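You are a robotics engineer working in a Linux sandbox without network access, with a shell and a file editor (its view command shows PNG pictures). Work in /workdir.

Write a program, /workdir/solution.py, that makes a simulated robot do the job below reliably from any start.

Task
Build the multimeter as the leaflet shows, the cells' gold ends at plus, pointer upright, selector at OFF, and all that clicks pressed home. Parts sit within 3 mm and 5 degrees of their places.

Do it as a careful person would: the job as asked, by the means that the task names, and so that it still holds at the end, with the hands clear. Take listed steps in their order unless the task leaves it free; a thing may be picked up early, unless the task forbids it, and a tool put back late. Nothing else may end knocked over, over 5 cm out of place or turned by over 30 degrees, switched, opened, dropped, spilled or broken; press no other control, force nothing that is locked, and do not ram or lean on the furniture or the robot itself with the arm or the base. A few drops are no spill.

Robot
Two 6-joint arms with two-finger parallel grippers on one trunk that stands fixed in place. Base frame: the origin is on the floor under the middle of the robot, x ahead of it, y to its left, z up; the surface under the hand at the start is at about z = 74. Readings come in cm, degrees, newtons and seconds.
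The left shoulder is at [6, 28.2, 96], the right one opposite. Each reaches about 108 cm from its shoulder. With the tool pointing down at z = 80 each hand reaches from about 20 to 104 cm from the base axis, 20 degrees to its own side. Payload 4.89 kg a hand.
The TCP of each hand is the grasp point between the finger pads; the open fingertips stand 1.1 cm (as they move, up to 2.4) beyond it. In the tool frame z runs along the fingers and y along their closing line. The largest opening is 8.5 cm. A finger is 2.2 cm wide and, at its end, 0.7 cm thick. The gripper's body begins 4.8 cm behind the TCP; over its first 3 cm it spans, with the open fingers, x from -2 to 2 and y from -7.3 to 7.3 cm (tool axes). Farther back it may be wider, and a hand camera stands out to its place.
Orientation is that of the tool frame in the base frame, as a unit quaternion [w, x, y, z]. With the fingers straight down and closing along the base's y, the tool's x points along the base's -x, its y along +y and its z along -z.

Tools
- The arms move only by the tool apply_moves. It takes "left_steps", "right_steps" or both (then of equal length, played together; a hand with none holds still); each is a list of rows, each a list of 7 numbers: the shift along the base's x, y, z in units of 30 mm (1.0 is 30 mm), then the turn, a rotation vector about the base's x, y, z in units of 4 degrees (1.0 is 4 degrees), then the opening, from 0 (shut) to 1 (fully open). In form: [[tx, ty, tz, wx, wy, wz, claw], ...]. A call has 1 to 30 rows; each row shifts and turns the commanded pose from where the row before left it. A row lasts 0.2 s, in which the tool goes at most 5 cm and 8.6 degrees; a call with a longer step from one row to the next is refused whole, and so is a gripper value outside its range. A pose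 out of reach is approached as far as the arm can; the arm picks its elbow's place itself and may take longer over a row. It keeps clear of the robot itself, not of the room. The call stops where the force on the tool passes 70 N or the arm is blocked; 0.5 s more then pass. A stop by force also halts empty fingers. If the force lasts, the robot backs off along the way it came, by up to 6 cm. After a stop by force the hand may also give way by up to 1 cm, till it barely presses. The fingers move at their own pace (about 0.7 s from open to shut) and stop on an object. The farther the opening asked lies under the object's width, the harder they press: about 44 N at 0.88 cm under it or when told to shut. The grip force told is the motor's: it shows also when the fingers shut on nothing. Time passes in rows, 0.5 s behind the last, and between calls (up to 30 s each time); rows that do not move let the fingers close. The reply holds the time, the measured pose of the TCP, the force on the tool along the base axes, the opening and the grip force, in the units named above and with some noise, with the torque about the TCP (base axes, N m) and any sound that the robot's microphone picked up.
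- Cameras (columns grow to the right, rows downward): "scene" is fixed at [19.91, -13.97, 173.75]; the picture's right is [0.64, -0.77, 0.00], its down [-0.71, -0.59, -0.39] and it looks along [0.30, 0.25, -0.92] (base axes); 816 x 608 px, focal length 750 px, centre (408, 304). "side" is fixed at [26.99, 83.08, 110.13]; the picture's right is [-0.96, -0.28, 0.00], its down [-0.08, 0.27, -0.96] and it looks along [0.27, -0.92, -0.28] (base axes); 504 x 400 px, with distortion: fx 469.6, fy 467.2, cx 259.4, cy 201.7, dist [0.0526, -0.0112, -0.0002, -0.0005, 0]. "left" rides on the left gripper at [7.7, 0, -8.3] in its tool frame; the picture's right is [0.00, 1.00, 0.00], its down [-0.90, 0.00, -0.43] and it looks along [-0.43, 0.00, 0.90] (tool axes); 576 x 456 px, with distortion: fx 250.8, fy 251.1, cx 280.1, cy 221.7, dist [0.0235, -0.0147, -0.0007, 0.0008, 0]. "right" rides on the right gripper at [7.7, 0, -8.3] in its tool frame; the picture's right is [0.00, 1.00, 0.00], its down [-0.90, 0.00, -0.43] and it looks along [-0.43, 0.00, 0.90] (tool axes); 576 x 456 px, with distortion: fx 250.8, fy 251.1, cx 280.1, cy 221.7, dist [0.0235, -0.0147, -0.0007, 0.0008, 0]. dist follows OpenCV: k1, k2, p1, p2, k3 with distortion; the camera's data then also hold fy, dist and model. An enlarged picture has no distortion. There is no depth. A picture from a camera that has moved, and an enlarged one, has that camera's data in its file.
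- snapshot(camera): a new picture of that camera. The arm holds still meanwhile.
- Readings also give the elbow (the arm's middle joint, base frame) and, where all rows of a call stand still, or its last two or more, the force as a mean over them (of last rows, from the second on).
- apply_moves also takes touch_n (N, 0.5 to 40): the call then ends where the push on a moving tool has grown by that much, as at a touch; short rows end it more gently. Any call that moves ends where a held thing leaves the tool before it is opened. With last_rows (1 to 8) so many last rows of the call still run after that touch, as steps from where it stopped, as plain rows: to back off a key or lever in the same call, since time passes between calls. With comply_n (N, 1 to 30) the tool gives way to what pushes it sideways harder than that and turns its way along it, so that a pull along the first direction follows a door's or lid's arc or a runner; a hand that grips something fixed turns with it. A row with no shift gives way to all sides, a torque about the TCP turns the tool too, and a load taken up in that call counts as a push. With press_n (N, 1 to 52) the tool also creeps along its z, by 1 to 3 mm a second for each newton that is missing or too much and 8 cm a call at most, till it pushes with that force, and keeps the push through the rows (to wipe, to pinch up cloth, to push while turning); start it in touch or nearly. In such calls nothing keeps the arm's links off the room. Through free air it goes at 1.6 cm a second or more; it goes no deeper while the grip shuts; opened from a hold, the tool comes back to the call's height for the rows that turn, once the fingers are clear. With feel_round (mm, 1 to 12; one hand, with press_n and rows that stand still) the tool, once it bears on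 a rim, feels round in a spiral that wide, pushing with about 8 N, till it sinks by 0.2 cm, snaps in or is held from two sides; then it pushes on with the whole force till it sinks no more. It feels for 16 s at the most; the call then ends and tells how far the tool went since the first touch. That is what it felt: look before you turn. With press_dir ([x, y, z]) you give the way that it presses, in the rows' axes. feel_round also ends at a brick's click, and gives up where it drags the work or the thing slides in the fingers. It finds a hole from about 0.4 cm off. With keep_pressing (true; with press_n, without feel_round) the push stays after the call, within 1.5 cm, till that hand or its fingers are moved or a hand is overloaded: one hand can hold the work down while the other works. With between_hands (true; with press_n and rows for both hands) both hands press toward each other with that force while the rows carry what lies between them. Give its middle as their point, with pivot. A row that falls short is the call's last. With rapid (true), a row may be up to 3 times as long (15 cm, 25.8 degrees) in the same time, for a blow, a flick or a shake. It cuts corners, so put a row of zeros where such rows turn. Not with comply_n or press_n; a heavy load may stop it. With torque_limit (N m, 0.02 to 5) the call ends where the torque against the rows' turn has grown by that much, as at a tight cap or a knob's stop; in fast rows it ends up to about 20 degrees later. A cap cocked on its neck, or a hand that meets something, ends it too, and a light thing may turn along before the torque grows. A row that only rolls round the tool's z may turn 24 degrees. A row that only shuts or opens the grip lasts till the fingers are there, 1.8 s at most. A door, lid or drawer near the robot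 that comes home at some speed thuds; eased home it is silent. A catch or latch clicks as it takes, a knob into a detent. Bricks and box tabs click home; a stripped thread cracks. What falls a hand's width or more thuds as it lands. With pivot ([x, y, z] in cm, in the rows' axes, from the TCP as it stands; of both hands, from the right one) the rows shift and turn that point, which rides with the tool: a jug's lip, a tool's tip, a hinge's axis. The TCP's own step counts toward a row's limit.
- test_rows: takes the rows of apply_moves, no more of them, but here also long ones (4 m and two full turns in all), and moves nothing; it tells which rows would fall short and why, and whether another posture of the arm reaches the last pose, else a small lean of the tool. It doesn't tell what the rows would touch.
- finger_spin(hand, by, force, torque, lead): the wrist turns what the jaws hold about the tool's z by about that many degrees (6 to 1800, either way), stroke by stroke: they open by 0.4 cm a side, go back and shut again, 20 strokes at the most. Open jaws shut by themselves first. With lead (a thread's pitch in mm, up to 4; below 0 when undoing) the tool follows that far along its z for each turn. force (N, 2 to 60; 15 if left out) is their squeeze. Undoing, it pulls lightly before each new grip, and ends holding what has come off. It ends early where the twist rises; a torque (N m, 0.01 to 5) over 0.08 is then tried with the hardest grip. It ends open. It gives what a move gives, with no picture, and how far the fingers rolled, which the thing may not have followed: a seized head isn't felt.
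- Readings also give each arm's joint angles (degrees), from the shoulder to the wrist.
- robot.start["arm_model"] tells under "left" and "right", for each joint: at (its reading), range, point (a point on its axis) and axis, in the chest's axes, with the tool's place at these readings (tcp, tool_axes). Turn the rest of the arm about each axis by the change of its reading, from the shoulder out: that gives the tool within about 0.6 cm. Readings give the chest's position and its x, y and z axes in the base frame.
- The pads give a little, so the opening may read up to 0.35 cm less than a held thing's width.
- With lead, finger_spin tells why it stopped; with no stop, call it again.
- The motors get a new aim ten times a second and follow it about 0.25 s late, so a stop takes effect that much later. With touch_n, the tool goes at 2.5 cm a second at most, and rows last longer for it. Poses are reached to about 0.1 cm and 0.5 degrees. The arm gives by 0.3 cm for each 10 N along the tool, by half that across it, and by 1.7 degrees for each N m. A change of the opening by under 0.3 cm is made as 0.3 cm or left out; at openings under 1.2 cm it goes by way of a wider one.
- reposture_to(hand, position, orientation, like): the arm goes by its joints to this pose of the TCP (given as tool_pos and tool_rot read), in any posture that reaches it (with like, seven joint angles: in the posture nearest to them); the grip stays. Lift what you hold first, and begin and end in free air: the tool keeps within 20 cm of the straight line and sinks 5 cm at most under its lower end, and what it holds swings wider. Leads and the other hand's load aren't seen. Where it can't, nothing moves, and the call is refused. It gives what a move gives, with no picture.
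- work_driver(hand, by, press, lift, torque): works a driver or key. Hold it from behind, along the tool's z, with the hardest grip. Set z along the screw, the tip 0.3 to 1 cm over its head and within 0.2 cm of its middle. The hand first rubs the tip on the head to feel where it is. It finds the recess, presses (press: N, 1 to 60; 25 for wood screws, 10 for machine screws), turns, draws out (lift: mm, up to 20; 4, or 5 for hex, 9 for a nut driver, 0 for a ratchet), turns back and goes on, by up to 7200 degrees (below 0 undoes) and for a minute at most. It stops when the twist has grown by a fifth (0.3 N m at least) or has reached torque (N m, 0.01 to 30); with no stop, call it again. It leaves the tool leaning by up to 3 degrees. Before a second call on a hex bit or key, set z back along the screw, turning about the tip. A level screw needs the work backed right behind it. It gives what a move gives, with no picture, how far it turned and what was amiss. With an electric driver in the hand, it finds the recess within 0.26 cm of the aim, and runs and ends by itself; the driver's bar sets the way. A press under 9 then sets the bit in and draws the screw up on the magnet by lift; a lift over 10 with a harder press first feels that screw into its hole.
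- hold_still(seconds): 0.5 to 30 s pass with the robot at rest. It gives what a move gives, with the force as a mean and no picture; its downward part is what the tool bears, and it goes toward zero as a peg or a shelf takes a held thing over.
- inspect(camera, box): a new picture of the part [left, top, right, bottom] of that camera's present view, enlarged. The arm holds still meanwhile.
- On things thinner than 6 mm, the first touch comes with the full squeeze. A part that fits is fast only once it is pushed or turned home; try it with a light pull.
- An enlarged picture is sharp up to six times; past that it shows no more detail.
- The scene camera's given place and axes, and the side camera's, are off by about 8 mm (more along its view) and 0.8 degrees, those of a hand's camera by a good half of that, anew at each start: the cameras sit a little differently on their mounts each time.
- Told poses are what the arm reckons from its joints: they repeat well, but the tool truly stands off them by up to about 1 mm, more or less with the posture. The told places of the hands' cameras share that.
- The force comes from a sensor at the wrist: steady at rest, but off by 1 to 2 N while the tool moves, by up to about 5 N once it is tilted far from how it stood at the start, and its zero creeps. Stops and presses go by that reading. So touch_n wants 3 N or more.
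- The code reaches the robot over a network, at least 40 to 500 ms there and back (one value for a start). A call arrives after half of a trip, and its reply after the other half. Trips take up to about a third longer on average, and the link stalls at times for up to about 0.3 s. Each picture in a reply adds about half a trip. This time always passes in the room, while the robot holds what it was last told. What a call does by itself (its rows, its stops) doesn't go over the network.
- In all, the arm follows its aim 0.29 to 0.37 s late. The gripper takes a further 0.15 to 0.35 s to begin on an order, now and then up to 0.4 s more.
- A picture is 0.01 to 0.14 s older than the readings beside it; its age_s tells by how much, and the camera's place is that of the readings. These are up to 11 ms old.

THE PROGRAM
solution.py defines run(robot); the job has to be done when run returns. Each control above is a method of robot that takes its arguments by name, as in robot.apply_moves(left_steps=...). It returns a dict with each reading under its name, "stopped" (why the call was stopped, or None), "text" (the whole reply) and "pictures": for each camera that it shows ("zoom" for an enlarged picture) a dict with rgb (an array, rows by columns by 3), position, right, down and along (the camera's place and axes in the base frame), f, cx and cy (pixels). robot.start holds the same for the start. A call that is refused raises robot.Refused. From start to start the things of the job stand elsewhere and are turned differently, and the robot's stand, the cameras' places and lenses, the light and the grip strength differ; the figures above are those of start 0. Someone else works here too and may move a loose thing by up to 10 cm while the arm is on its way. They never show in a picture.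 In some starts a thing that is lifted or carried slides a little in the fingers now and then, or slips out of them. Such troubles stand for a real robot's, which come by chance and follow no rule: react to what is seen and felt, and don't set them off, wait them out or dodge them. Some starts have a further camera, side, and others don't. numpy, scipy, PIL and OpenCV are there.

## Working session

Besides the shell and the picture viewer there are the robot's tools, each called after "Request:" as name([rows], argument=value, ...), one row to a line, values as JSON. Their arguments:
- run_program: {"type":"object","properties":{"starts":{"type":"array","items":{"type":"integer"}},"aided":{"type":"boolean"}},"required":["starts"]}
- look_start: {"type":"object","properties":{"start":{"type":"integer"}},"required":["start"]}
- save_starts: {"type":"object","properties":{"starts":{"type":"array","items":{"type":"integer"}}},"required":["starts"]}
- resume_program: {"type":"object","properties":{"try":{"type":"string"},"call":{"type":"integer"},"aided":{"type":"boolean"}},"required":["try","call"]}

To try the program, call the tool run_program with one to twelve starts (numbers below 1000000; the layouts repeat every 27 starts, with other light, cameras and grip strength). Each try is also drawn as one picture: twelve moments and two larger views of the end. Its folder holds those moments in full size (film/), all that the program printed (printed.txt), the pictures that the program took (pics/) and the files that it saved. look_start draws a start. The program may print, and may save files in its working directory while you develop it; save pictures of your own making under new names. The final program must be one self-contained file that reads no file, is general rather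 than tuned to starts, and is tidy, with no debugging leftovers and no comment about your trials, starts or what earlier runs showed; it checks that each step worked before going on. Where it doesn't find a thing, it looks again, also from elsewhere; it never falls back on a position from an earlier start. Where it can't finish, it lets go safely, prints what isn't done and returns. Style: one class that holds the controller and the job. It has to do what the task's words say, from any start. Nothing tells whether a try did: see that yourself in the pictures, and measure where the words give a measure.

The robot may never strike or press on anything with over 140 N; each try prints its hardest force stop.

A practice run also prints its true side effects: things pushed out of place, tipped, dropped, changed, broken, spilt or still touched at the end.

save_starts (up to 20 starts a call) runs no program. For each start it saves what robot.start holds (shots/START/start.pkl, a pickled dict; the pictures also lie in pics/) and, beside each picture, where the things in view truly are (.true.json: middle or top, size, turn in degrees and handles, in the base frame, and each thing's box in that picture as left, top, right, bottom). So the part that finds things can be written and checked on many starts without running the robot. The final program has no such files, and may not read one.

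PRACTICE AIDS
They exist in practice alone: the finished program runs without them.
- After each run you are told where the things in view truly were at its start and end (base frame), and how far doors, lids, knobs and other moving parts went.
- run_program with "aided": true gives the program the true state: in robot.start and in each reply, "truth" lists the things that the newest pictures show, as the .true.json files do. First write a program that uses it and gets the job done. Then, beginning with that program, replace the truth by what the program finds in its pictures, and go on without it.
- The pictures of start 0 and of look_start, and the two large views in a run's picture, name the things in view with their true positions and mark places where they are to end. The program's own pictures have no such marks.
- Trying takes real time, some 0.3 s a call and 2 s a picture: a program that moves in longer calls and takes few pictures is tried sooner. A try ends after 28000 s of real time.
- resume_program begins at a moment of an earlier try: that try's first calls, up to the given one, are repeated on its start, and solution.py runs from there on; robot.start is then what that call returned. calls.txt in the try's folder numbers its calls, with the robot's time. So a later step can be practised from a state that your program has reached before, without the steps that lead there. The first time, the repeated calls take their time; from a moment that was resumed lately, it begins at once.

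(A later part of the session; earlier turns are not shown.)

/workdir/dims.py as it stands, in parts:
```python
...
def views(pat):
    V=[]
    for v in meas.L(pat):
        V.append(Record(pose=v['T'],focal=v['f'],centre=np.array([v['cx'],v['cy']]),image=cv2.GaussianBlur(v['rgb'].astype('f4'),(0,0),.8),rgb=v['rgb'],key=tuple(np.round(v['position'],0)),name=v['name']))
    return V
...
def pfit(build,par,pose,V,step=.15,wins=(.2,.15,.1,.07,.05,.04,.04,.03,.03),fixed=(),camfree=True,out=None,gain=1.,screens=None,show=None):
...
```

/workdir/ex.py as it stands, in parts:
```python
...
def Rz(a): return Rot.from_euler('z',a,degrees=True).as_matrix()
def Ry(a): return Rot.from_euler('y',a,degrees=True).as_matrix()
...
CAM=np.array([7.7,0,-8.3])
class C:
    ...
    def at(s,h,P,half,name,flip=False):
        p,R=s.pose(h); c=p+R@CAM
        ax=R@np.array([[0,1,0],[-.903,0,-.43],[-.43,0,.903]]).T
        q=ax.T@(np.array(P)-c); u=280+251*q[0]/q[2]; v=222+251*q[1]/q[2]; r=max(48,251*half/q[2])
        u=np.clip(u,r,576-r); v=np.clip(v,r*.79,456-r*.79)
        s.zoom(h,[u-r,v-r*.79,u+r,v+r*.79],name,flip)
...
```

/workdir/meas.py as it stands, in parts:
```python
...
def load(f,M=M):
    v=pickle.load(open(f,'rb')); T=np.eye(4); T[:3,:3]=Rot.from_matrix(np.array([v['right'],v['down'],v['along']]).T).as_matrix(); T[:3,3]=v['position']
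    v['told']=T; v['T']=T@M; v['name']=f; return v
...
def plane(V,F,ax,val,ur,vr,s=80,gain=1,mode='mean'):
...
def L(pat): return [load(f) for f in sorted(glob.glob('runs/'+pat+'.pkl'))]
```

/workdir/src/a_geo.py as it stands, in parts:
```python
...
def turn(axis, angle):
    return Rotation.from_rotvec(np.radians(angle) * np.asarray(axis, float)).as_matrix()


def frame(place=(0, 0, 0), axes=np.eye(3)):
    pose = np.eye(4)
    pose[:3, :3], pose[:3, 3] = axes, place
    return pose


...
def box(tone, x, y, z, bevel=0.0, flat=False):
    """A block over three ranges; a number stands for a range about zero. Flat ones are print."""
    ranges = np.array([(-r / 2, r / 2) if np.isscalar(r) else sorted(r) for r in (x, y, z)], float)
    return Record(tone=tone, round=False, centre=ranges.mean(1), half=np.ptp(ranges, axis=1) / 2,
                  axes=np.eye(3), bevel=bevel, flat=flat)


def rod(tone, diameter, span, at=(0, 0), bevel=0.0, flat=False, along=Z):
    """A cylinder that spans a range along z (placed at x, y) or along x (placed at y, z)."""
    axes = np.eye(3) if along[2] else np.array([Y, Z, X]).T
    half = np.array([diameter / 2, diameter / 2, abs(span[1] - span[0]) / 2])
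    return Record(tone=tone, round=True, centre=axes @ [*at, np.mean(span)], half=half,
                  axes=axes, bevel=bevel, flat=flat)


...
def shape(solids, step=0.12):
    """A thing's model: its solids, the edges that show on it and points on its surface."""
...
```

View /workdir/v/a.png

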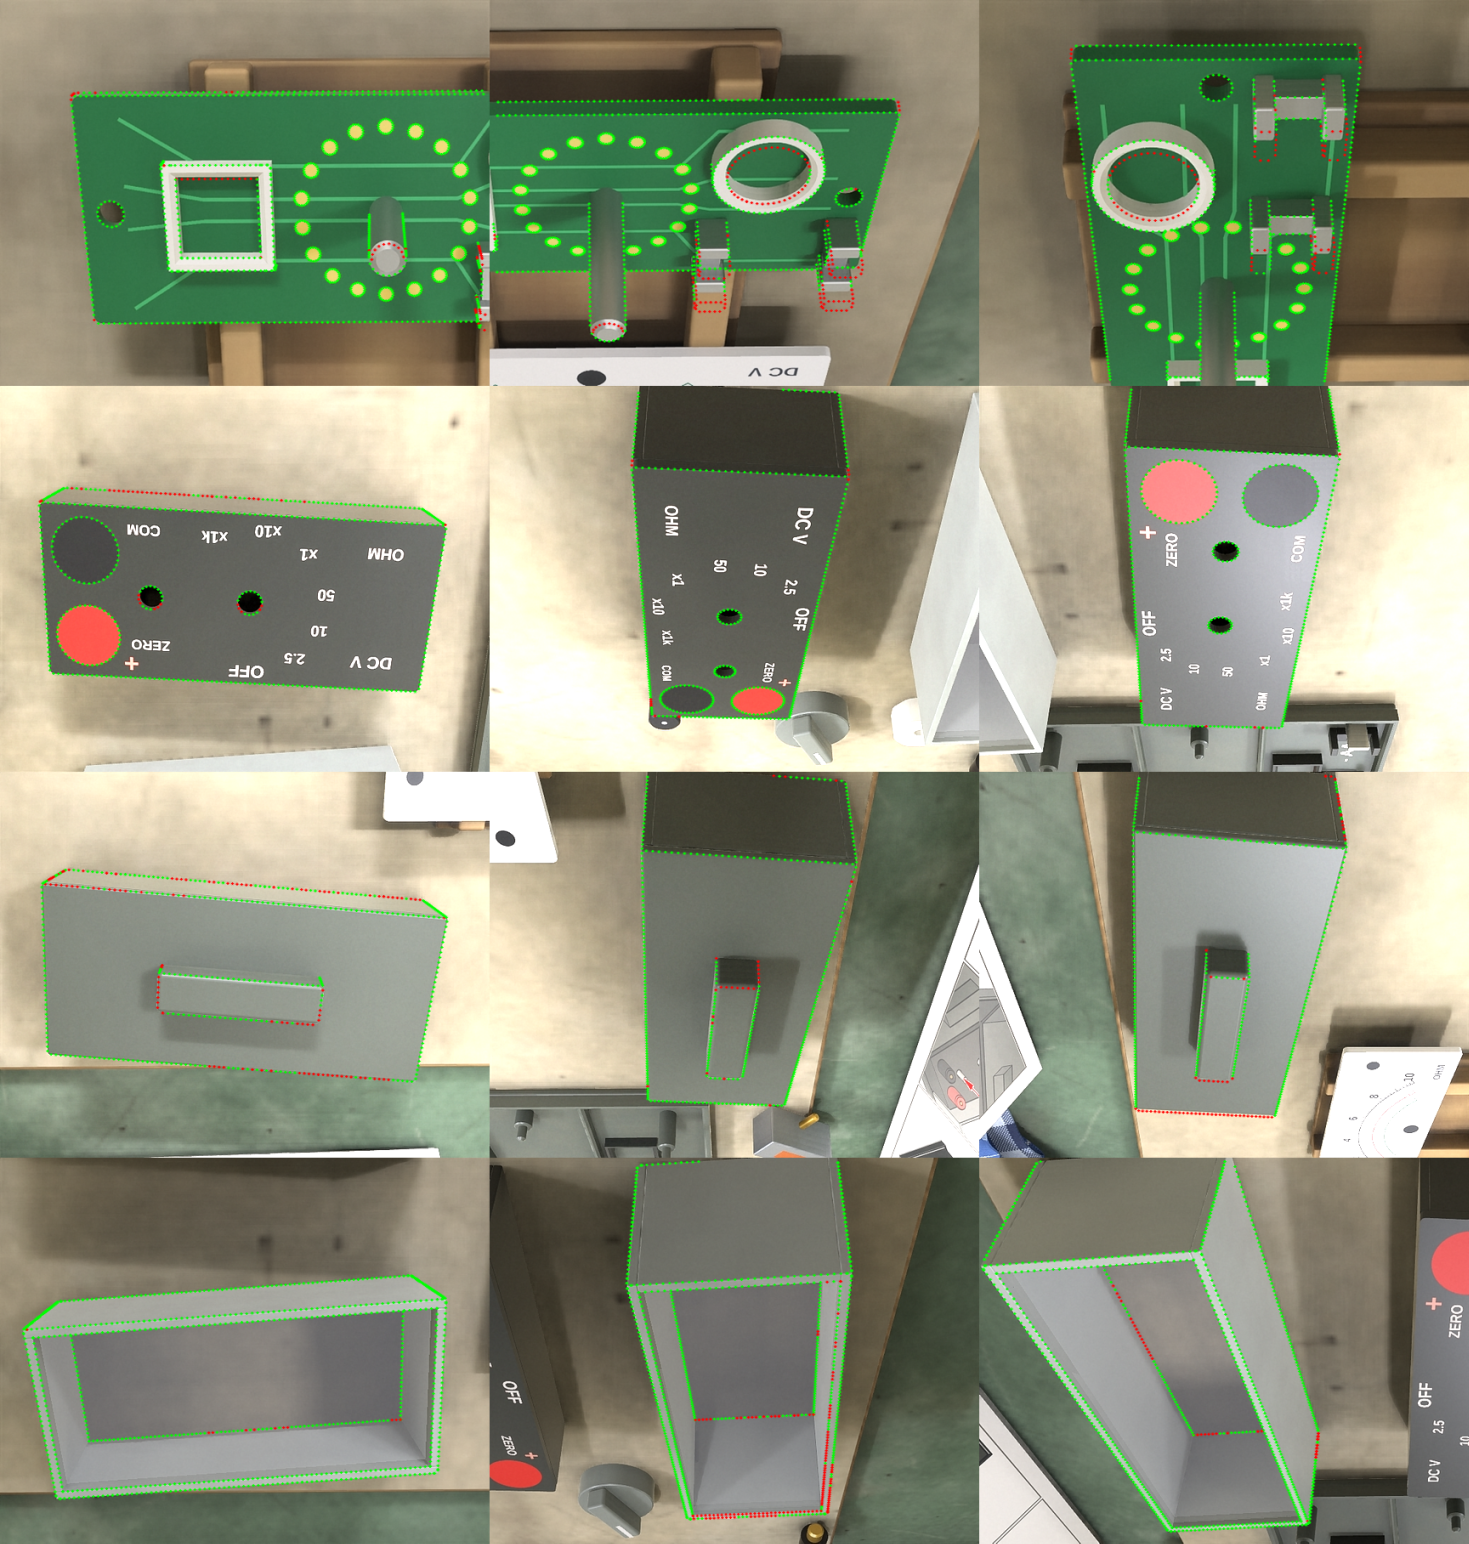

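```bash
cd /workdir && cat > d3.py <<'E'
from dims import *
exec(open('d2.py').read().split("pfit(board")[0].split('\n',1)[1])
pfit(board,dict(L=10.4,W=4.2,z0=-.1,sd=.6,sh=3.2,sx=-.3,rd=1.92,rh=.6,rx=-3.1,ry=-1.0,ri=1.7,fl=1.92,ft=.12,fh=.6,fx=2.7,pd=.26,pr=1.55,hd=.48,hx=4.7,cx=-3.45,cd=1.2,cw2=.4,cy=1.2,ci=.7,cb=.5,cw=.55,co=1.3,ch=.95),frame((44.353,24.42,76.42),turn(Z,-90)),views('013_start4/board?_*'),step=.1,wins=(.1,.08,.06,.05,.04,.04,.03,.03),out='v/b0.png',show=(1,3,5))
W=(.3,.2,.15,.1,.08,.06,.05,.04,.04,.03,.03)
def V(n): return views('006_start4/%s?'%n)
o=np.array([-.05,-.06,.14])
def go(k,f,par,p,Rm,n,**kw):
    print(n); return pfit(f,par,frame(np.array(p)+o,Rm),V(n),step=.08,wins=W,out='v/b%d.png'%k,**kw)
go(1,lambda p:[box(0,p.L,p.W,p.H,.1)],dict(L=4.8,W=1.7,H=2.6),(45.1,12.1,76.2),turn(Z,87),'battery')
go(2,lambda p:[rod(0,p.d,(-p.L/2,p.L/2),bevel=.03),rod(1,p.d+.01,(p.g,p.L/2),bevel=.03),rod(1,p.d+.01,(-p.g,-p.L/2),bevel=.03)],dict(d=.6,L=3.2,g=1.0),(31,2.6,75.2),turn(Z,96)@turn(Y,90),'fuse')
go(3,lambda p:[rod(0,p.d,(-p.H/2,p.H/2),bevel=.12)],dict(d=1.7,H=1.4),(31,-5.3,75.6),np.eye(3),'wheel')
go(4,lambda p:[rod(0,p.d,(-p.H/2,p.H/2),bevel=.08),rod(1,p.e,(p.H/2-.005,p.H/2+.005),flat=True)],dict(d=1.4,H=1.4,e=.26),(45.2,-25.4,75.6),np.eye(3),'buzzer')
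go(5,lambda p:[rod(0,p.d,(-.95+p.a,.95),bevel=.08),rod(1,p.e,(-.95,0),bevel=.12),rod(2,p.f,(.945,.955),flat=True)],dict(d=1.4,a=.6,e=.8,f=.45),(34.6,-30.8,75.6),turn(Z,111)@turn(Y,90),'red')
go(6,lambda p:[box(0,p.a,p.a,(-1.5,-1.5+p.h),.06),rod(1,p.e,(-1,p.t),bevel=.14)],dict(a=1.4,h=1.3,e=.6,t=1.5),(27.9,-29.4,74.7),turn(Z,136)@turn(Y,90),'trimmer')
go(7,lambda p:[rod(0,p.d,(-1.05,-1.05+p.h),bevel=.08),box(0,p.w,p.l,(-.5,p.t),.08),box(1,p.mw,(p.m0,p.m1),(p.t-.005,p.t+.005),flat=True)],dict(d=3.4,h=1.,w=1.,l=3.2,t=1.05,mw=.25,m0=.35,m1=1.5),(51.8,-26.8,75.9),turn(Z,-156),'selector')
go(8,lambda p:[rod(0,p.d,(-p.H/2,p.H/2)),rod(1,p.e,(p.H/2-.005,p.H/2+.005),flat=True)],dict(d=2.5,H=1.2,e=.7),(56.8,-26.9,75.5),np.eye(3),'rotor')
E
python3 d3.py; python3 - <<'E'
import cv2,numpy as np
ims=[cv2.resize(cv2.imread('/workdir/v/b%d.png'%k),(930,244),interpolation=cv2.INTER_AREA) for k in range(9)]; ims.append(ims[0]*0)
cv2.imwrite('/workdir/v/a.png',np.vstack([np.hstack(ims[i:i+2]) for i in range(0,10,2)]))
E
```

```text
pose [44.354 24.422 76.416] [ -0.064  -0.036 -90.013] inl 0.96 med 0.0024
{'L': 10.38, 'W': 4.195, 'z0': -0.12, 'sd': 0.602, 'sh': 3.171, 'sx': -0.3, 'rd': 1.923, 'rh': 0.588, 'rx': -3.09, 'ry': -0.998, 'ri': 1.661, 'fl': 1.923, 'ft': 0.128, 'fh': 0.591, 'fx': 2.69, 'pd': 0.262, 'pr': 1.545, 'hd': 0.477, 'hx': 4.688, 'cx': -3.44, 'cd': 1.195, 'cw2': 0.412, 'cy': 1.195, 'ci': 0.711, 'cb': 0.587, 'cw': 0.599, 'co': 1.305, 'ch': 0.932}
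battery
pose [45.171 12.064 76.208] [-1.689 -1.65  86.509] inl 1.0 med 0.0008
{'L': 4.83, 'W': 1.676, 'H': 2.613}
fuse
pose [30.968  2.571 75.351] [-73.766  66.416  73.626] inl 0.87 med 0.0041
{'d': 0.587, 'L': 3.136, 'g': 0.955}
wheel
pose [30.966 -5.35  75.69 ] [-1.535 -0.997 -0.005] inl 0.85 med 0.0075
{'d': 1.687, 'H': 1.407}
buzzer
pose [ 45.16  -25.437  75.673] [-0.841  0.046  0.018] inl 0.77 med 0.0044
{'d': 1.397, 'H': 1.422, 'e': 0.244}
red
pose [ 34.557 -30.837  75.721] [-83.902  57.368  85.17 ] inl 0.82 med 0.0047
{'d': 1.403, 'a': 0.702, 'e': 0.759, 'f': 0.404}
trimmer
pose [ 27.858 -29.403  74.858] [-101.743   40.882  101.489] inl 0.9 med 0.0034
{'a': 1.396, 'h': 1.271, 'e': 0.584, 't': 1.438}
selector
pose [ 51.759 -26.849  76.036] [   0.02    -0.398 -155.901] inl 0.77 med 0.0051
{'d': 3.405, 'h': 1.095, 'w': 0.907, 'l': 3.145, 't': 1.075, 'mw': 0.211, 'm0': 0.298, 'm1': 1.507}
rotor
pose [ 56.769 -26.988  75.58 ] [-2.089 -1.289  0.041] inl 0.61 med 0.0121
{'d': 2.495, 'H': 1.229, 'e': 0.625}
```

View /workdir/v/a.png

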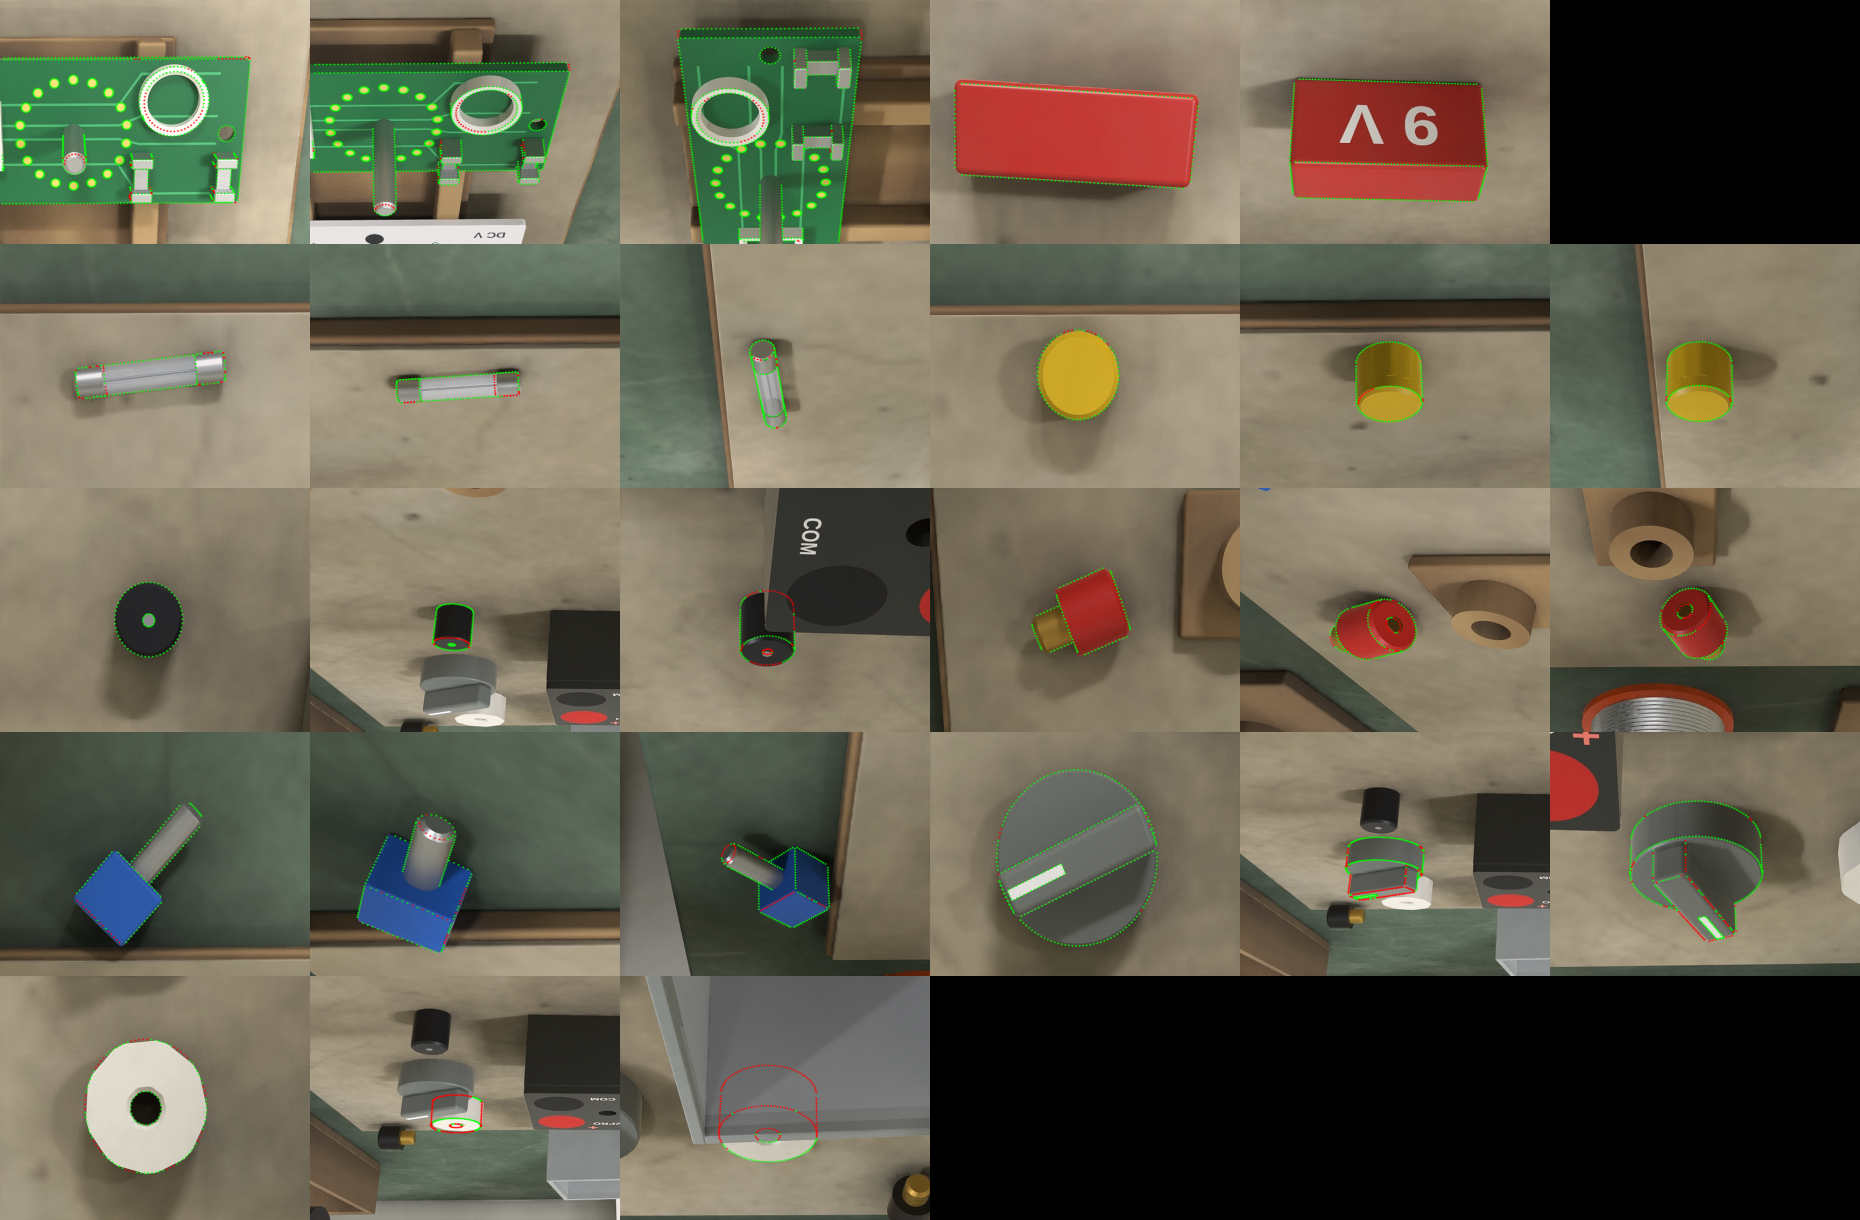

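```bash
cd /workdir && python3 -c "
from meas import *
F=frame(0,0,75.03,0)
a=plane(L('006_start4/mov0'),F,2,2.0,(59,66),(-4,3),60,1.)
b=plane(L('006_start4/ptr0')+L('006_start4/cell0'),F,2,.8,(27,34),(9,20),38,1.)
F=frame(49.035,-1.06,75.03,-90)
c=plane(L('006_start4/fixL0'),F,2,.3,(-30,-10),(-18,-10),45,1.)
d=plane(L('006_start4/fixR0'),F,2,.3,(10,32),(-18,-10),41,1.)
e=plane(L('006_start4/fixL1'),F,1,-14.5,(-30,-10),(-2,3),45,1.)
f=plane(L('006_start4/fixR1'),F,1,-14.5,(10,32),(-2,3),41,1.)
g=plane(L('013_start4/board0_*')+L('013_start4/scale0_*'),F,2,1.3,(-31,-20),(-9,7),26,1.)
h=plane(L('013_start4/board2_*')+L('013_start4/scale2_*'),F,0,-23,(-10,8),(-2,3),35,1.)
M=np.zeros((1020,1820,3),'u1')
for im,x,y in((a,0,0),(b,430,0),(g,720,0),(h,1030,0),(c,0,425),(d,910,425),(e,0,790),(f,910,790)): M[y:y+im.shape[0],x:x+im.shape[1]]=im
cv2.imwrite('v/a.png',M)
"
```

```text
(no output)
```

View /workdir/v/a.png

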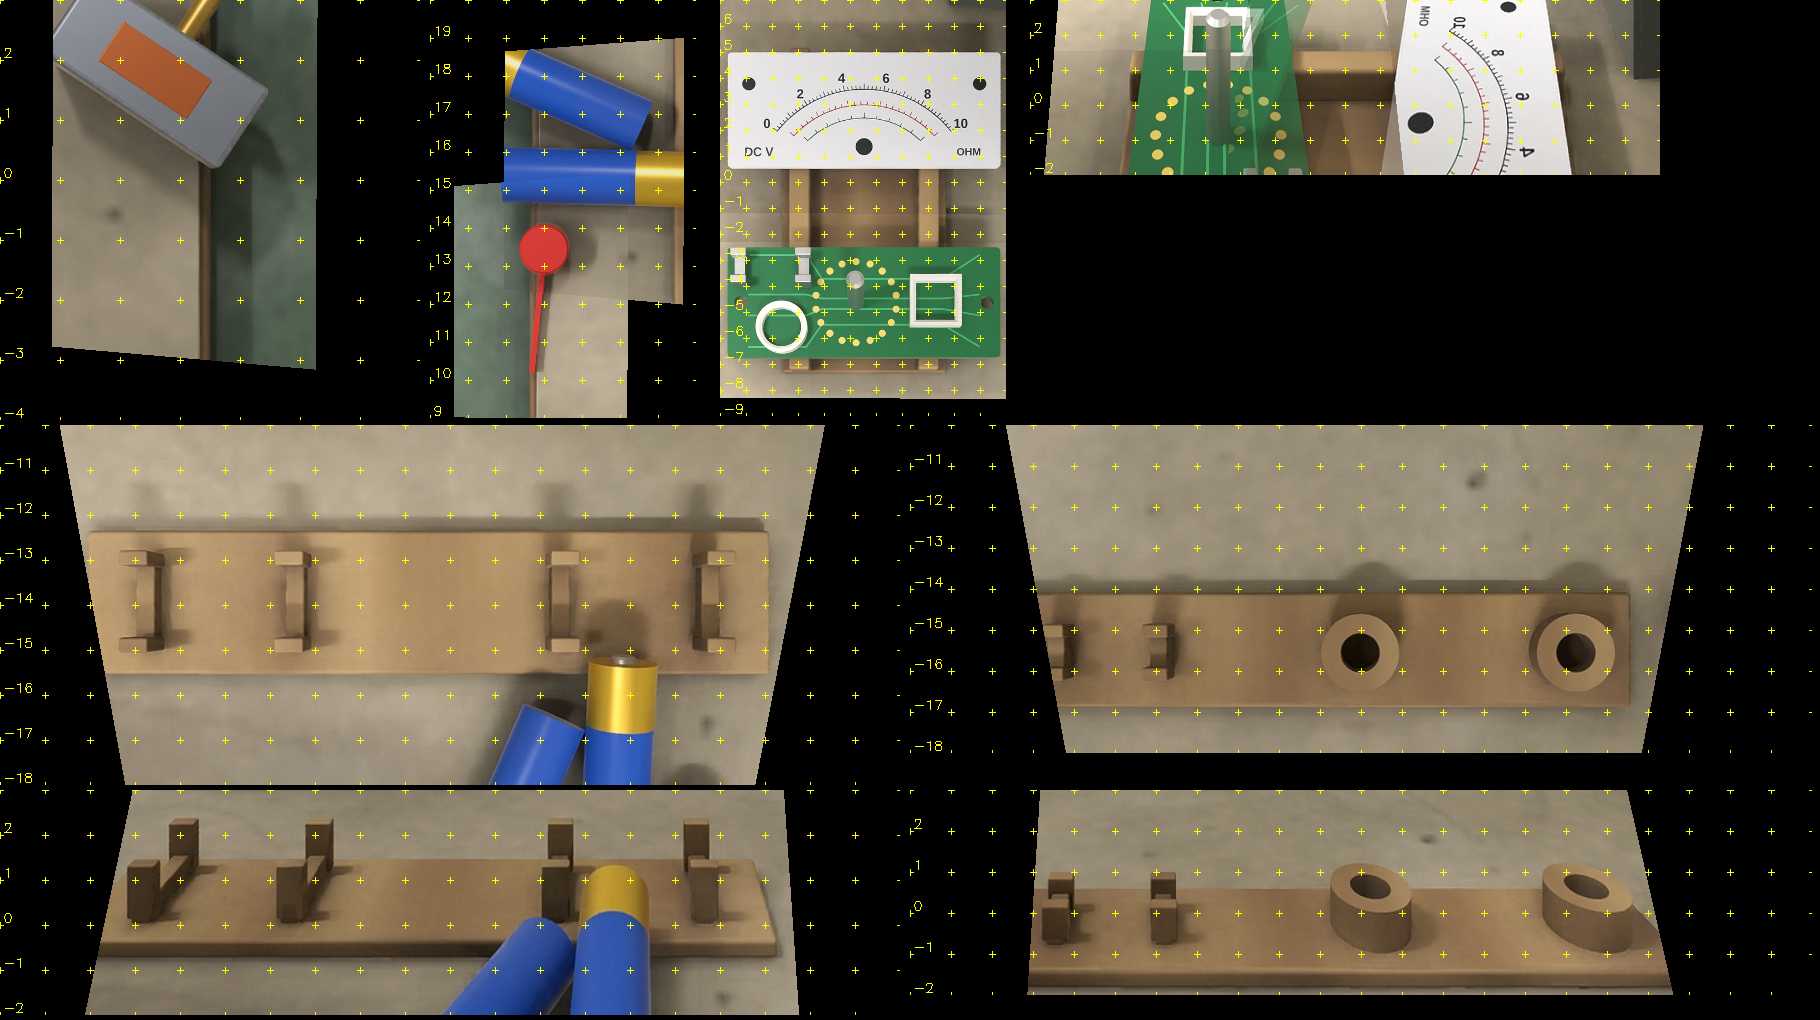

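```bash
cd /workdir && cat > d4.py <<'E'
from dims import *
W=(.3,.2,.15,.1,.08,.06,.05,.04,.04,.03,.03)
def V(*ns): return sum([views('006_start4/%s?'%n) for n in ns],[])
def R(c,w): return (c-w/2,c+w/2)
def go(k,f,par,p,Rm,n,wins=W,step=.08,**kw):
    print(n); return pfit(f,par,frame(np.array(p),Rm),V(*n),step=step,wins=wins,out='v/b%d.png'%k,**kw)
a=np.radians(55); zz=np.array([np.cos(a),np.sin(a),0]); yy=-Z; Rm=np.array([np.cross(yy,zz),yy,zz]).T
go(0,lambda p:[box(0,p.L,p.W,(0,p.H),.08),rod(1,p.d,(1,p.t),(0,p.y),.1),box(2,p.l,(-p.W/2-.005,-p.W/2+.005),(p.z0,p.z1),flat=True)],dict(L=3.6,W=2.,H=1.4,d=.4,t=2.5,y=-.4,l=1.8,z0=.35,z1=1.05),(60.15,1.25,76.03),Rm,['mov'])
go(1,lambda p:[rod(0,p.d,(0,p.H),bevel=.03),box(0,p.w,(0,p.l),(p.z0,p.z1))],dict(d=1.3,H=.9,w=.14,l=3.3,z0=.1,z1=.22),(29.9,13.45,75.03),turn(Z,174),['ptr'])
def cell(p): return [rod(0,p.d,(-2.5,p.g),bevel=.03,along=X),rod(1,p.d,(p.g,p.e),bevel=.03,along=X),rod(2,p.n,(2,p.t),bevel=.03,along=X)]
go(2,cell,dict(d=1.4,g=1.0,e=2.4,n=.5,t=2.55),(31.35,15.35,75.93),turn(Z,-2)@turn(Y,-6),['cell'])
def fixL(p):
    s=[box(0,(p.x0,p.x1),R(p.y,p.w),(0,p.h),.05)]
    for c in(p.c1,p.c2):
      for k in(-1,1):
        x=c+k*p.cd; s+=[box(0,R(x,.4),R(p.y,1.6),(.1,p.hb))]+[box(0,R(x,p.cw),(p.y+j*p.ci,p.y+j*p.co),(.1,p.hc)) for j in(-1,1)]
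    return s
F=frame((49.035,-1.06,75.03),turn(Z,-90))
go(3,fixL,dict(x0=-28.1,x1=-13,y=-13.95,w=3.1,h=.3,c1=-25,c2=-16,cd=1.5,hb=.9,cw=.6,ci=.8,co=1.08,hc=1.6),F[:3,3],F[:3,:3],['fixL'],step=.15,wins=W[1:])
def fixR(p):
    s=[box(0,(p.x0,p.x1),R(p.y,p.w),(0,p.h),.05)]
    for x in(p.c1,p.c2): s+=[box(0,R(x,.4),R(p.y,.7),(.1,p.hb))]+[box(0,R(x,p.cw),(p.y+j*p.ci,p.y+j*p.co),(.1,p.hc)) for j in(-1,1)]
    for x in(p.r1,p.r2): s+=[rod(0,p.d,(.1,p.hr),(x,p.y)),rod(1,p.e,(p.hr-.005,p.hr+.005),(x,p.y),flat=True)]
    return s
go(4,fixR,dict(x0=10.3,x1=27.5,y=-15.5,w=2.7,h=.3,c1=13.9,c2=16.3,hb=.7,cw=.6,ci=.35,co=.65,hc=1.1,r1=21,r2=26,d=1.8,hr=1.2,e=.9),F[:3,3],F[:3,:3],['fixR'],step=.15,wins=W[1:])
E
python3 d4.py; python3 - <<'E'
import cv2,numpy as np
ims=[cv2.resize(cv2.imread('/workdir/v/b%d.png'%k),(1200,315),interpolation=cv2.INTER_AREA) for k in range(5)]
cv2.imwrite('/workdir/v/a.png',np.vstack(ims))
E
```

```text
['mov']
pose [60.143  1.166 75.952] [-83.439  24.997 -26.954] inl 0.87 med 0.0037
{'L': 3.488, 'W': 2.001, 'H': 1.823, 'd': 0.46, 't': 2.67, 'y': -0.258, 'l': 1.931, 'z0': 0.624, 'z1': 1.042}
['ptr']
pose [29.99  13.45  75.016] [ -0.753   0.157 174.2  ] inl 0.99 med 0.0015
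{'d': 1.308, 'H': 0.879, 'w': 0.149, 'l': 3.291, 'z0': 0.16, 'z1': 0.285}
['cell']
pose [31.423 15.34  75.903] [-0.12  -6.101 -1.732] inl 0.98 med 0.0024
{'d': 1.445, 'g': 0.996, 'e': 2.38, 'n': 0.557, 't': 2.51}
['fixL']
pose [49.034 -1.087 75.02 ] [  0.33   -0.102 -89.981] inl 0.8 med 0.0076
{'x0': -28.074, 'x1': -12.97, 'y': -13.95, 'w': 3.137, 'h': 0.365, 'c1': -25.014, 'c2': -16.042, 'cd': 1.614, 'hb': 0.887, 'cw': 0.586, 'ci': 0.756, 'co': 1.031, 'hc': 1.642}
['fixR']
pose [49.026 -0.986 74.795] [ -0.689   0.738 -90.004] inl 0.89 med 0.0054
{'x0': 10.301, 'x1': 27.563, 'y': -15.5, 'w': 2.736, 'h': 0.351, 'c1': 13.847, 'c2': 16.262, 'hb': 0.921, 'cw': 0.589, 'ci': 0.364, 'co': 0.63, 'hc': 1.266, 'r1': 21.026, 'r2': 26.001, 'd': 1.798, 'hr': 1.327, 'e': 0.897}
```

View /workdir/v/a.png

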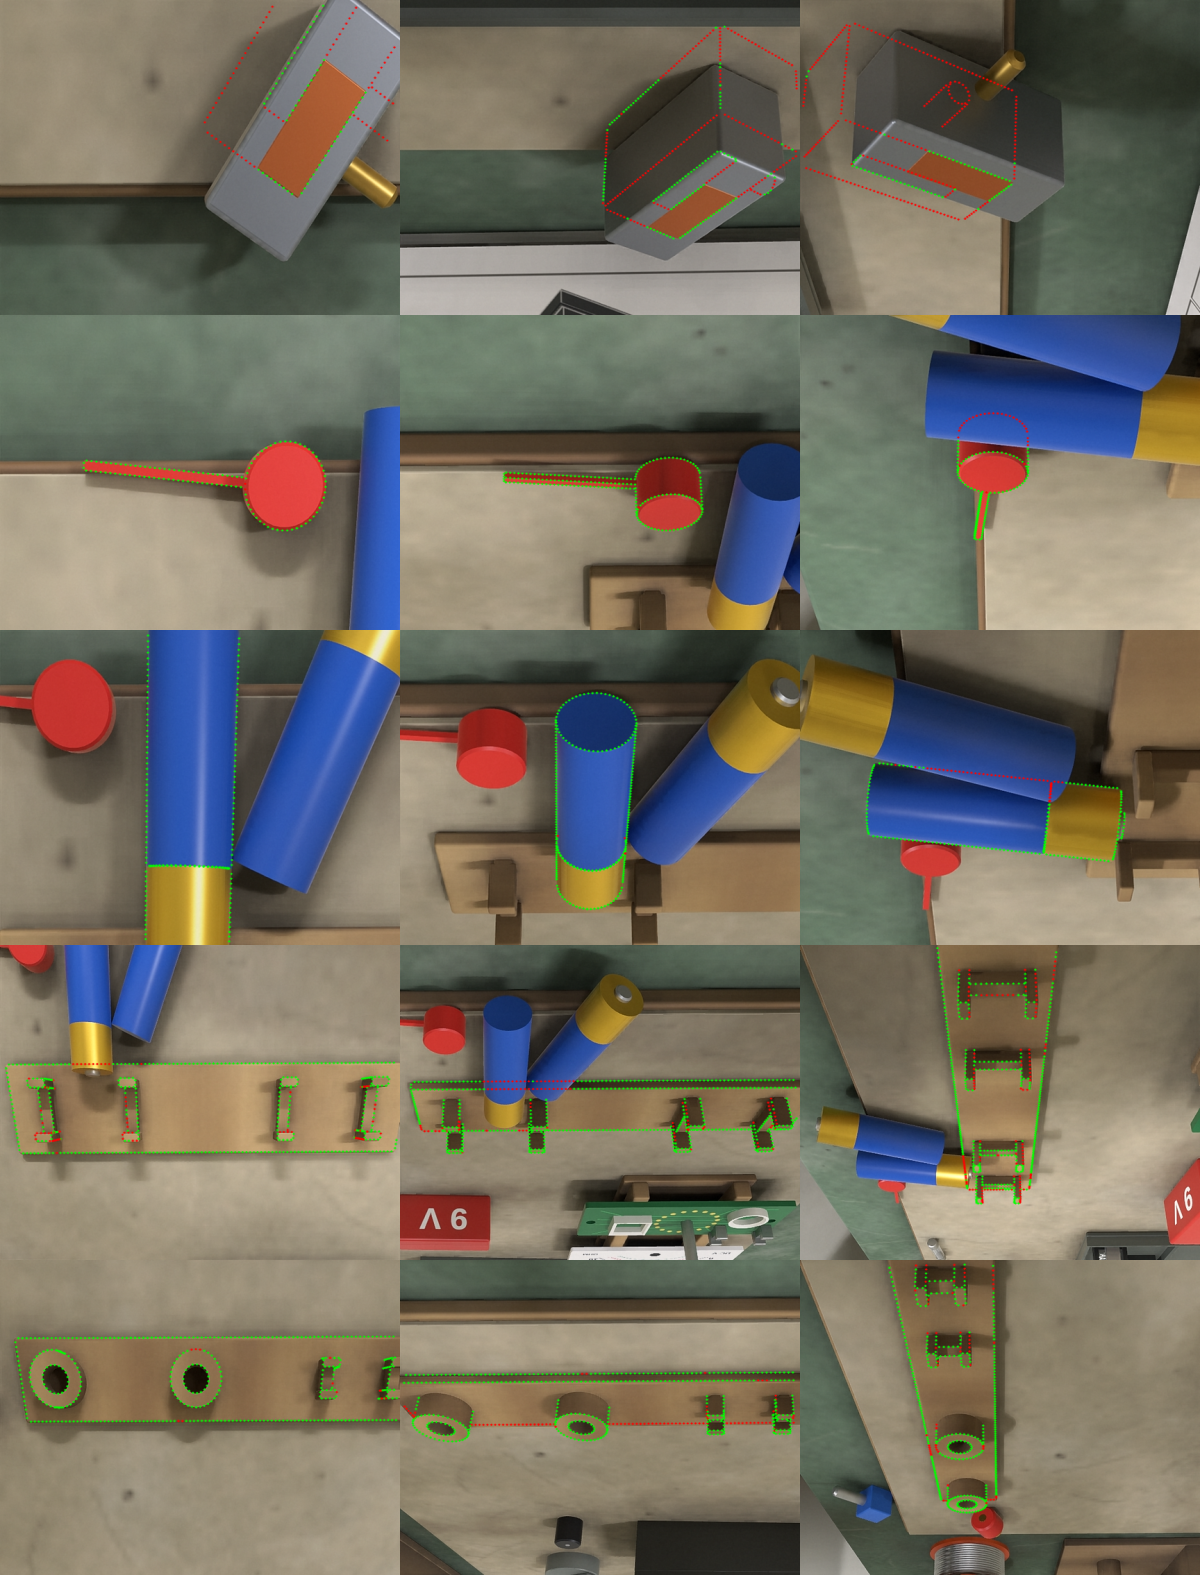

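```bash
cd /workdir && cat > d5.py <<'E'
exec(open('d4.py').read().split("a=np.radians")[0])
a=np.radians(55); zz=np.array([np.cos(a),np.sin(a),0]); yy=-Z; Rm=np.array([np.cross(yy,zz),yy,zz]).T
go(0,lambda p:[box(0,p.L,p.W,(0,p.H),.08),rod(1,p.d,(1,p.t),(0,p.y),.1),box(2,p.l,(-p.W/2-.005,-p.W/2+.005),(p.z0,p.z1),flat=True)],dict(L=3.6,W=2.,H=1.6,d=.45,t=2.6,y=-.4,l=1.8,z0=.4,z1=1.2),(61.12,1.15,76.03),Rm,['mov'])
E
python3 d5.py; cat > sv.py <<'E'
import meas,glob,pickle,numpy as np,cv2,json
def rundir(s): return glob.glob('runs/%s_start%d'%('009' if s<3 else '010' if s<15 else '011',s))[0]
def survey(s): return [meas.load(f,np.eye(4)) for f in sorted(glob.glob(rundir(s)+'/g*.pkl'))]
def truth(s):
    return json.load(open(glob.glob('shots/%d/pics/*scene.true.json'%s)[0]))
E
python3 -c "
from sv import *
import os
print(os.listdir('shots/0'),str(truth(0))[:300])
ims=[]
for s in (0,8,13,21,5,23):
    t=truth(s); t=t['things'] if isinstance(t,dict) else t
    b=[x for x in t if x['name']=='range board'][0]; F=meas.frame(*b['centre'][:2],74.9,b['yaw'])@meas.frame(25.5,4.7,0,0)
    V=[v for v in survey(s) if 'right' in v['name']]
    ims.append(meas.plane([v for v in V if 'g1' in v['name']],F,2,0,(12,48),(-25,22),12,1.3))
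    v=meas.load(rundir(s)+'/over_right.pkl',np.eye(4)) ; ims[-1]=cv2.resize(v['rgb'][::-1,::-1,::-1],(576,454))
cv2.imwrite('v/a.png',np.vstack([np.hstack(ims[:3]),np.hstack(ims[3:]),cv2.imread('v/b0.png')]))
"; tail -25 runs/009_start0/solution.py
```

```text
['mov']
pose [61.125  1.173 76.036] [-86.113  26.076 -26.371] inl 0.98 med 0.0044
{'L': 3.581, 'W': 1.968, 'H': 1.608, 'd': 0.496, 't': 2.568, 'y': -0.359, 'l': 1.776, 'z0': 0.429, 'z1': 1.213}
['start.pkl', 'pics'] {'time_s': 0.0, 'things': [{'name': 'meter case', 'centre': [59.1, 4.0, 76.3], 'size': [12.4, 17.1, 2.9], 'yaw': -90.0, 'tilt': 0, 'foot_top_z': [74.9, 77.8], 'box': [404, 236, 547, 375]}, {'name': 'block battery', 'centre': [50.9, 17.9, 76.2], 'size': [4.8, 1.7, 2.6], 'yaw': -133.0, 'tilt': 0, 'foo
        d=R@np.array([-np.sin(np.radians(off)),0,np.cos(np.radians(off))])
        s.go(h,np.array(P)-d*dist-R@CAM,R)
        s.at(h,P,half,name)
    def go2(s,T,step=4,**k):
        n=1;dd={}
        for h,(p,R) in T.items():
            p0,R0=s.pose(h); d=np.array(p)-p0; rv=np.degrees(Rot.from_matrix(R@R0.T).as_rotvec()); dd[h]=(d,rv)
            n=int(min(30,max(n,np.ceil(np.linalg.norm(d)/step),np.ceil(np.linalg.norm(rv)/8))))
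        s.last=s.r.apply_moves(**{h+'_steps':[list(d/3/n)+list(rv/4/n)+[s.w[h]]]*n for h,(d,rv) in dd.items()},**k)
        if s.last['stopped']: print('stopped',s.last['stopped'])
def run(robot):
    c=C(robot)
    T={t['name']:t['centre'] for t in robot.start['truth']}
    x0,y0=T['scale plate'][0]-2.7,T['scale plate'][1]-25.5
    c.go2({'left':([42,22,118],D),'right':([42,-22,118],D)})
    for h in c.w: c.zoom(h,[60,0,500,340],'over_'+h)
    for i,(x,yl,yr) in enumerate(((-15,24,-24),(5,24,-24),(5,0,-42),(-15,42,0))):
        c.go2({'left':([x0+x+6,y0+yl,100],D),'right':([x0+x+6,y0+yr,100],D)})
        for h,y in (('left',yl),('right',yr)):
            if abs(y)<40: c.zoom(h,[148,0,412,208],'g%d_%s'%(i,h))
    c.go2({'left':([x0-16,y0+20,92],D),'right':([x0-16,y0-20,92],D)})
    for w in (1,.3):
        c.w={'left':w,'right':w}
        c.go2({'left':([x0-16,y0+20,92],D),'right':([x0-16,y0-20,92],D)}); c.last=robot.hold_still(seconds=0.6)
        for h in c.w: c.zoom(h,[140,215,420,390] if w==1 else [205,225,355,343],'f%d_%s'%(w*100,h))
```

View /workdir/v/a.png

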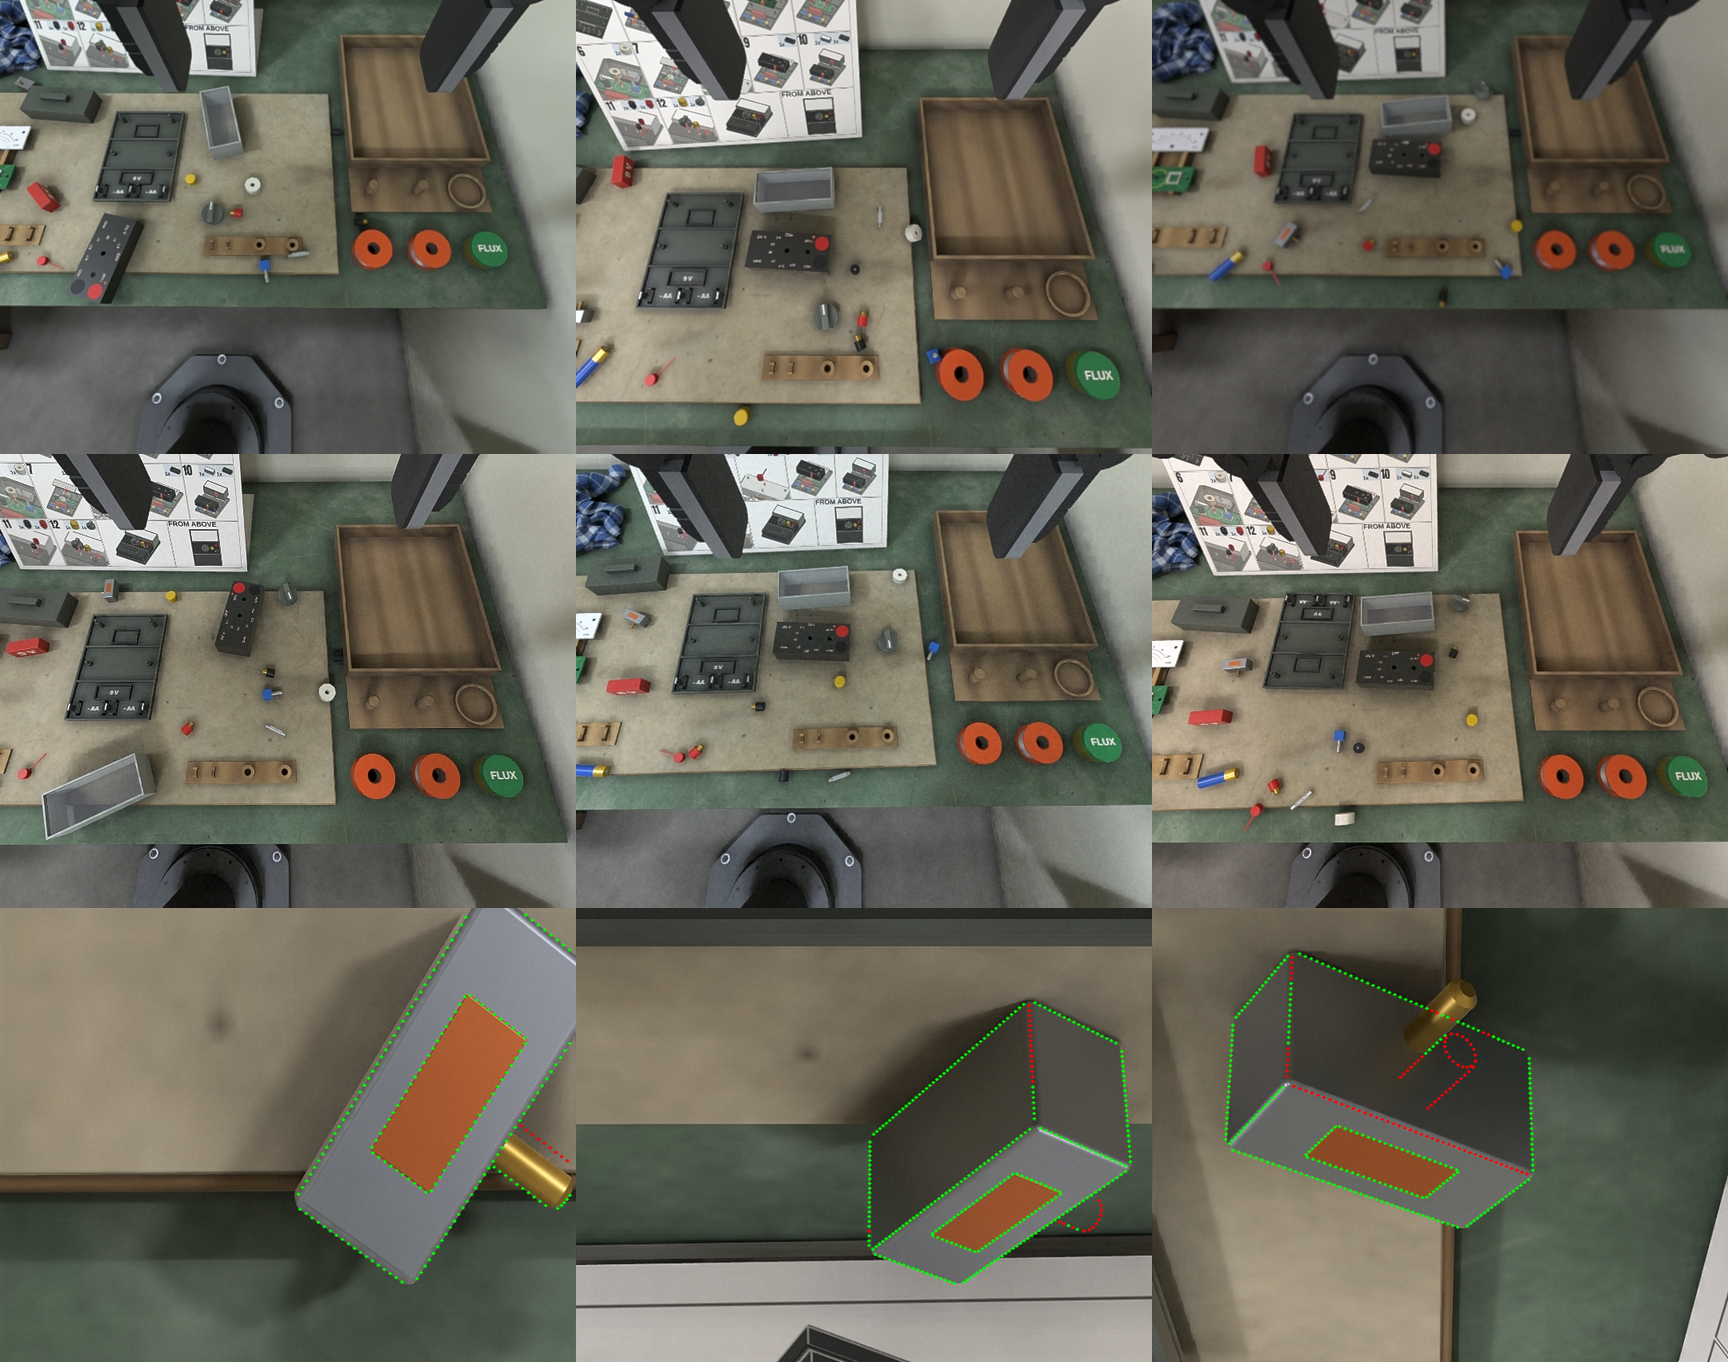

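```bash
cd /workdir && sed -i 's/y=-.4,l=1.8/y=.4,l=1.8/; s/t=2.6/t=2.9/' d5.py && python3 d5.py; cat > m2.py <<'E'
def run(robot):
    c=C(robot)
    T={t['name']:t['centre'] for t in robot.start['truth']}
    x0,y0=T['scale plate'][0]-2.7,T['scale plate'][1]-25.5
    c.go('left',[55,45,108],D)
    def go(P,R,dist,off):
        d=R@np.array([-np.sin(np.radians(off)),0,np.cos(np.radians(off))])
        c.go('right',np.array(P)-d*dist-R@CAM,R); c.last=robot.hold_still(seconds=.5)
    for k,(yaw,tilt) in enumerate(((0,0),(-90,-30),(0,-25))):
        R=Rz(yaw)@Ry(tilt)@D
        c.go('right',[50,-25,108],R)
        for n,P in (('sp',[x0-14,y0-36,75]),('tr',[x0+2,y0-36,75]),('lf',[x0+12,y0-15,75])):
            if n=='lf' and k!=1: continue
            go(P,R,30,14); c.at('right',P,13,'%s%d'%(n,k))
E
cat ex.py m2.py > solution.py
```

```text
['mov']
pose [61.125  1.172 76.036] [-86.137  26.071 -26.402] inl 0.98 med 0.0043
{'L': 3.58, 'W': 1.968, 'H': 1.609, 'd': 0.405, 't': 2.682, 'y': 0.411, 'l': 1.776, 'z0': 0.429, 'z1': 1.212}
```

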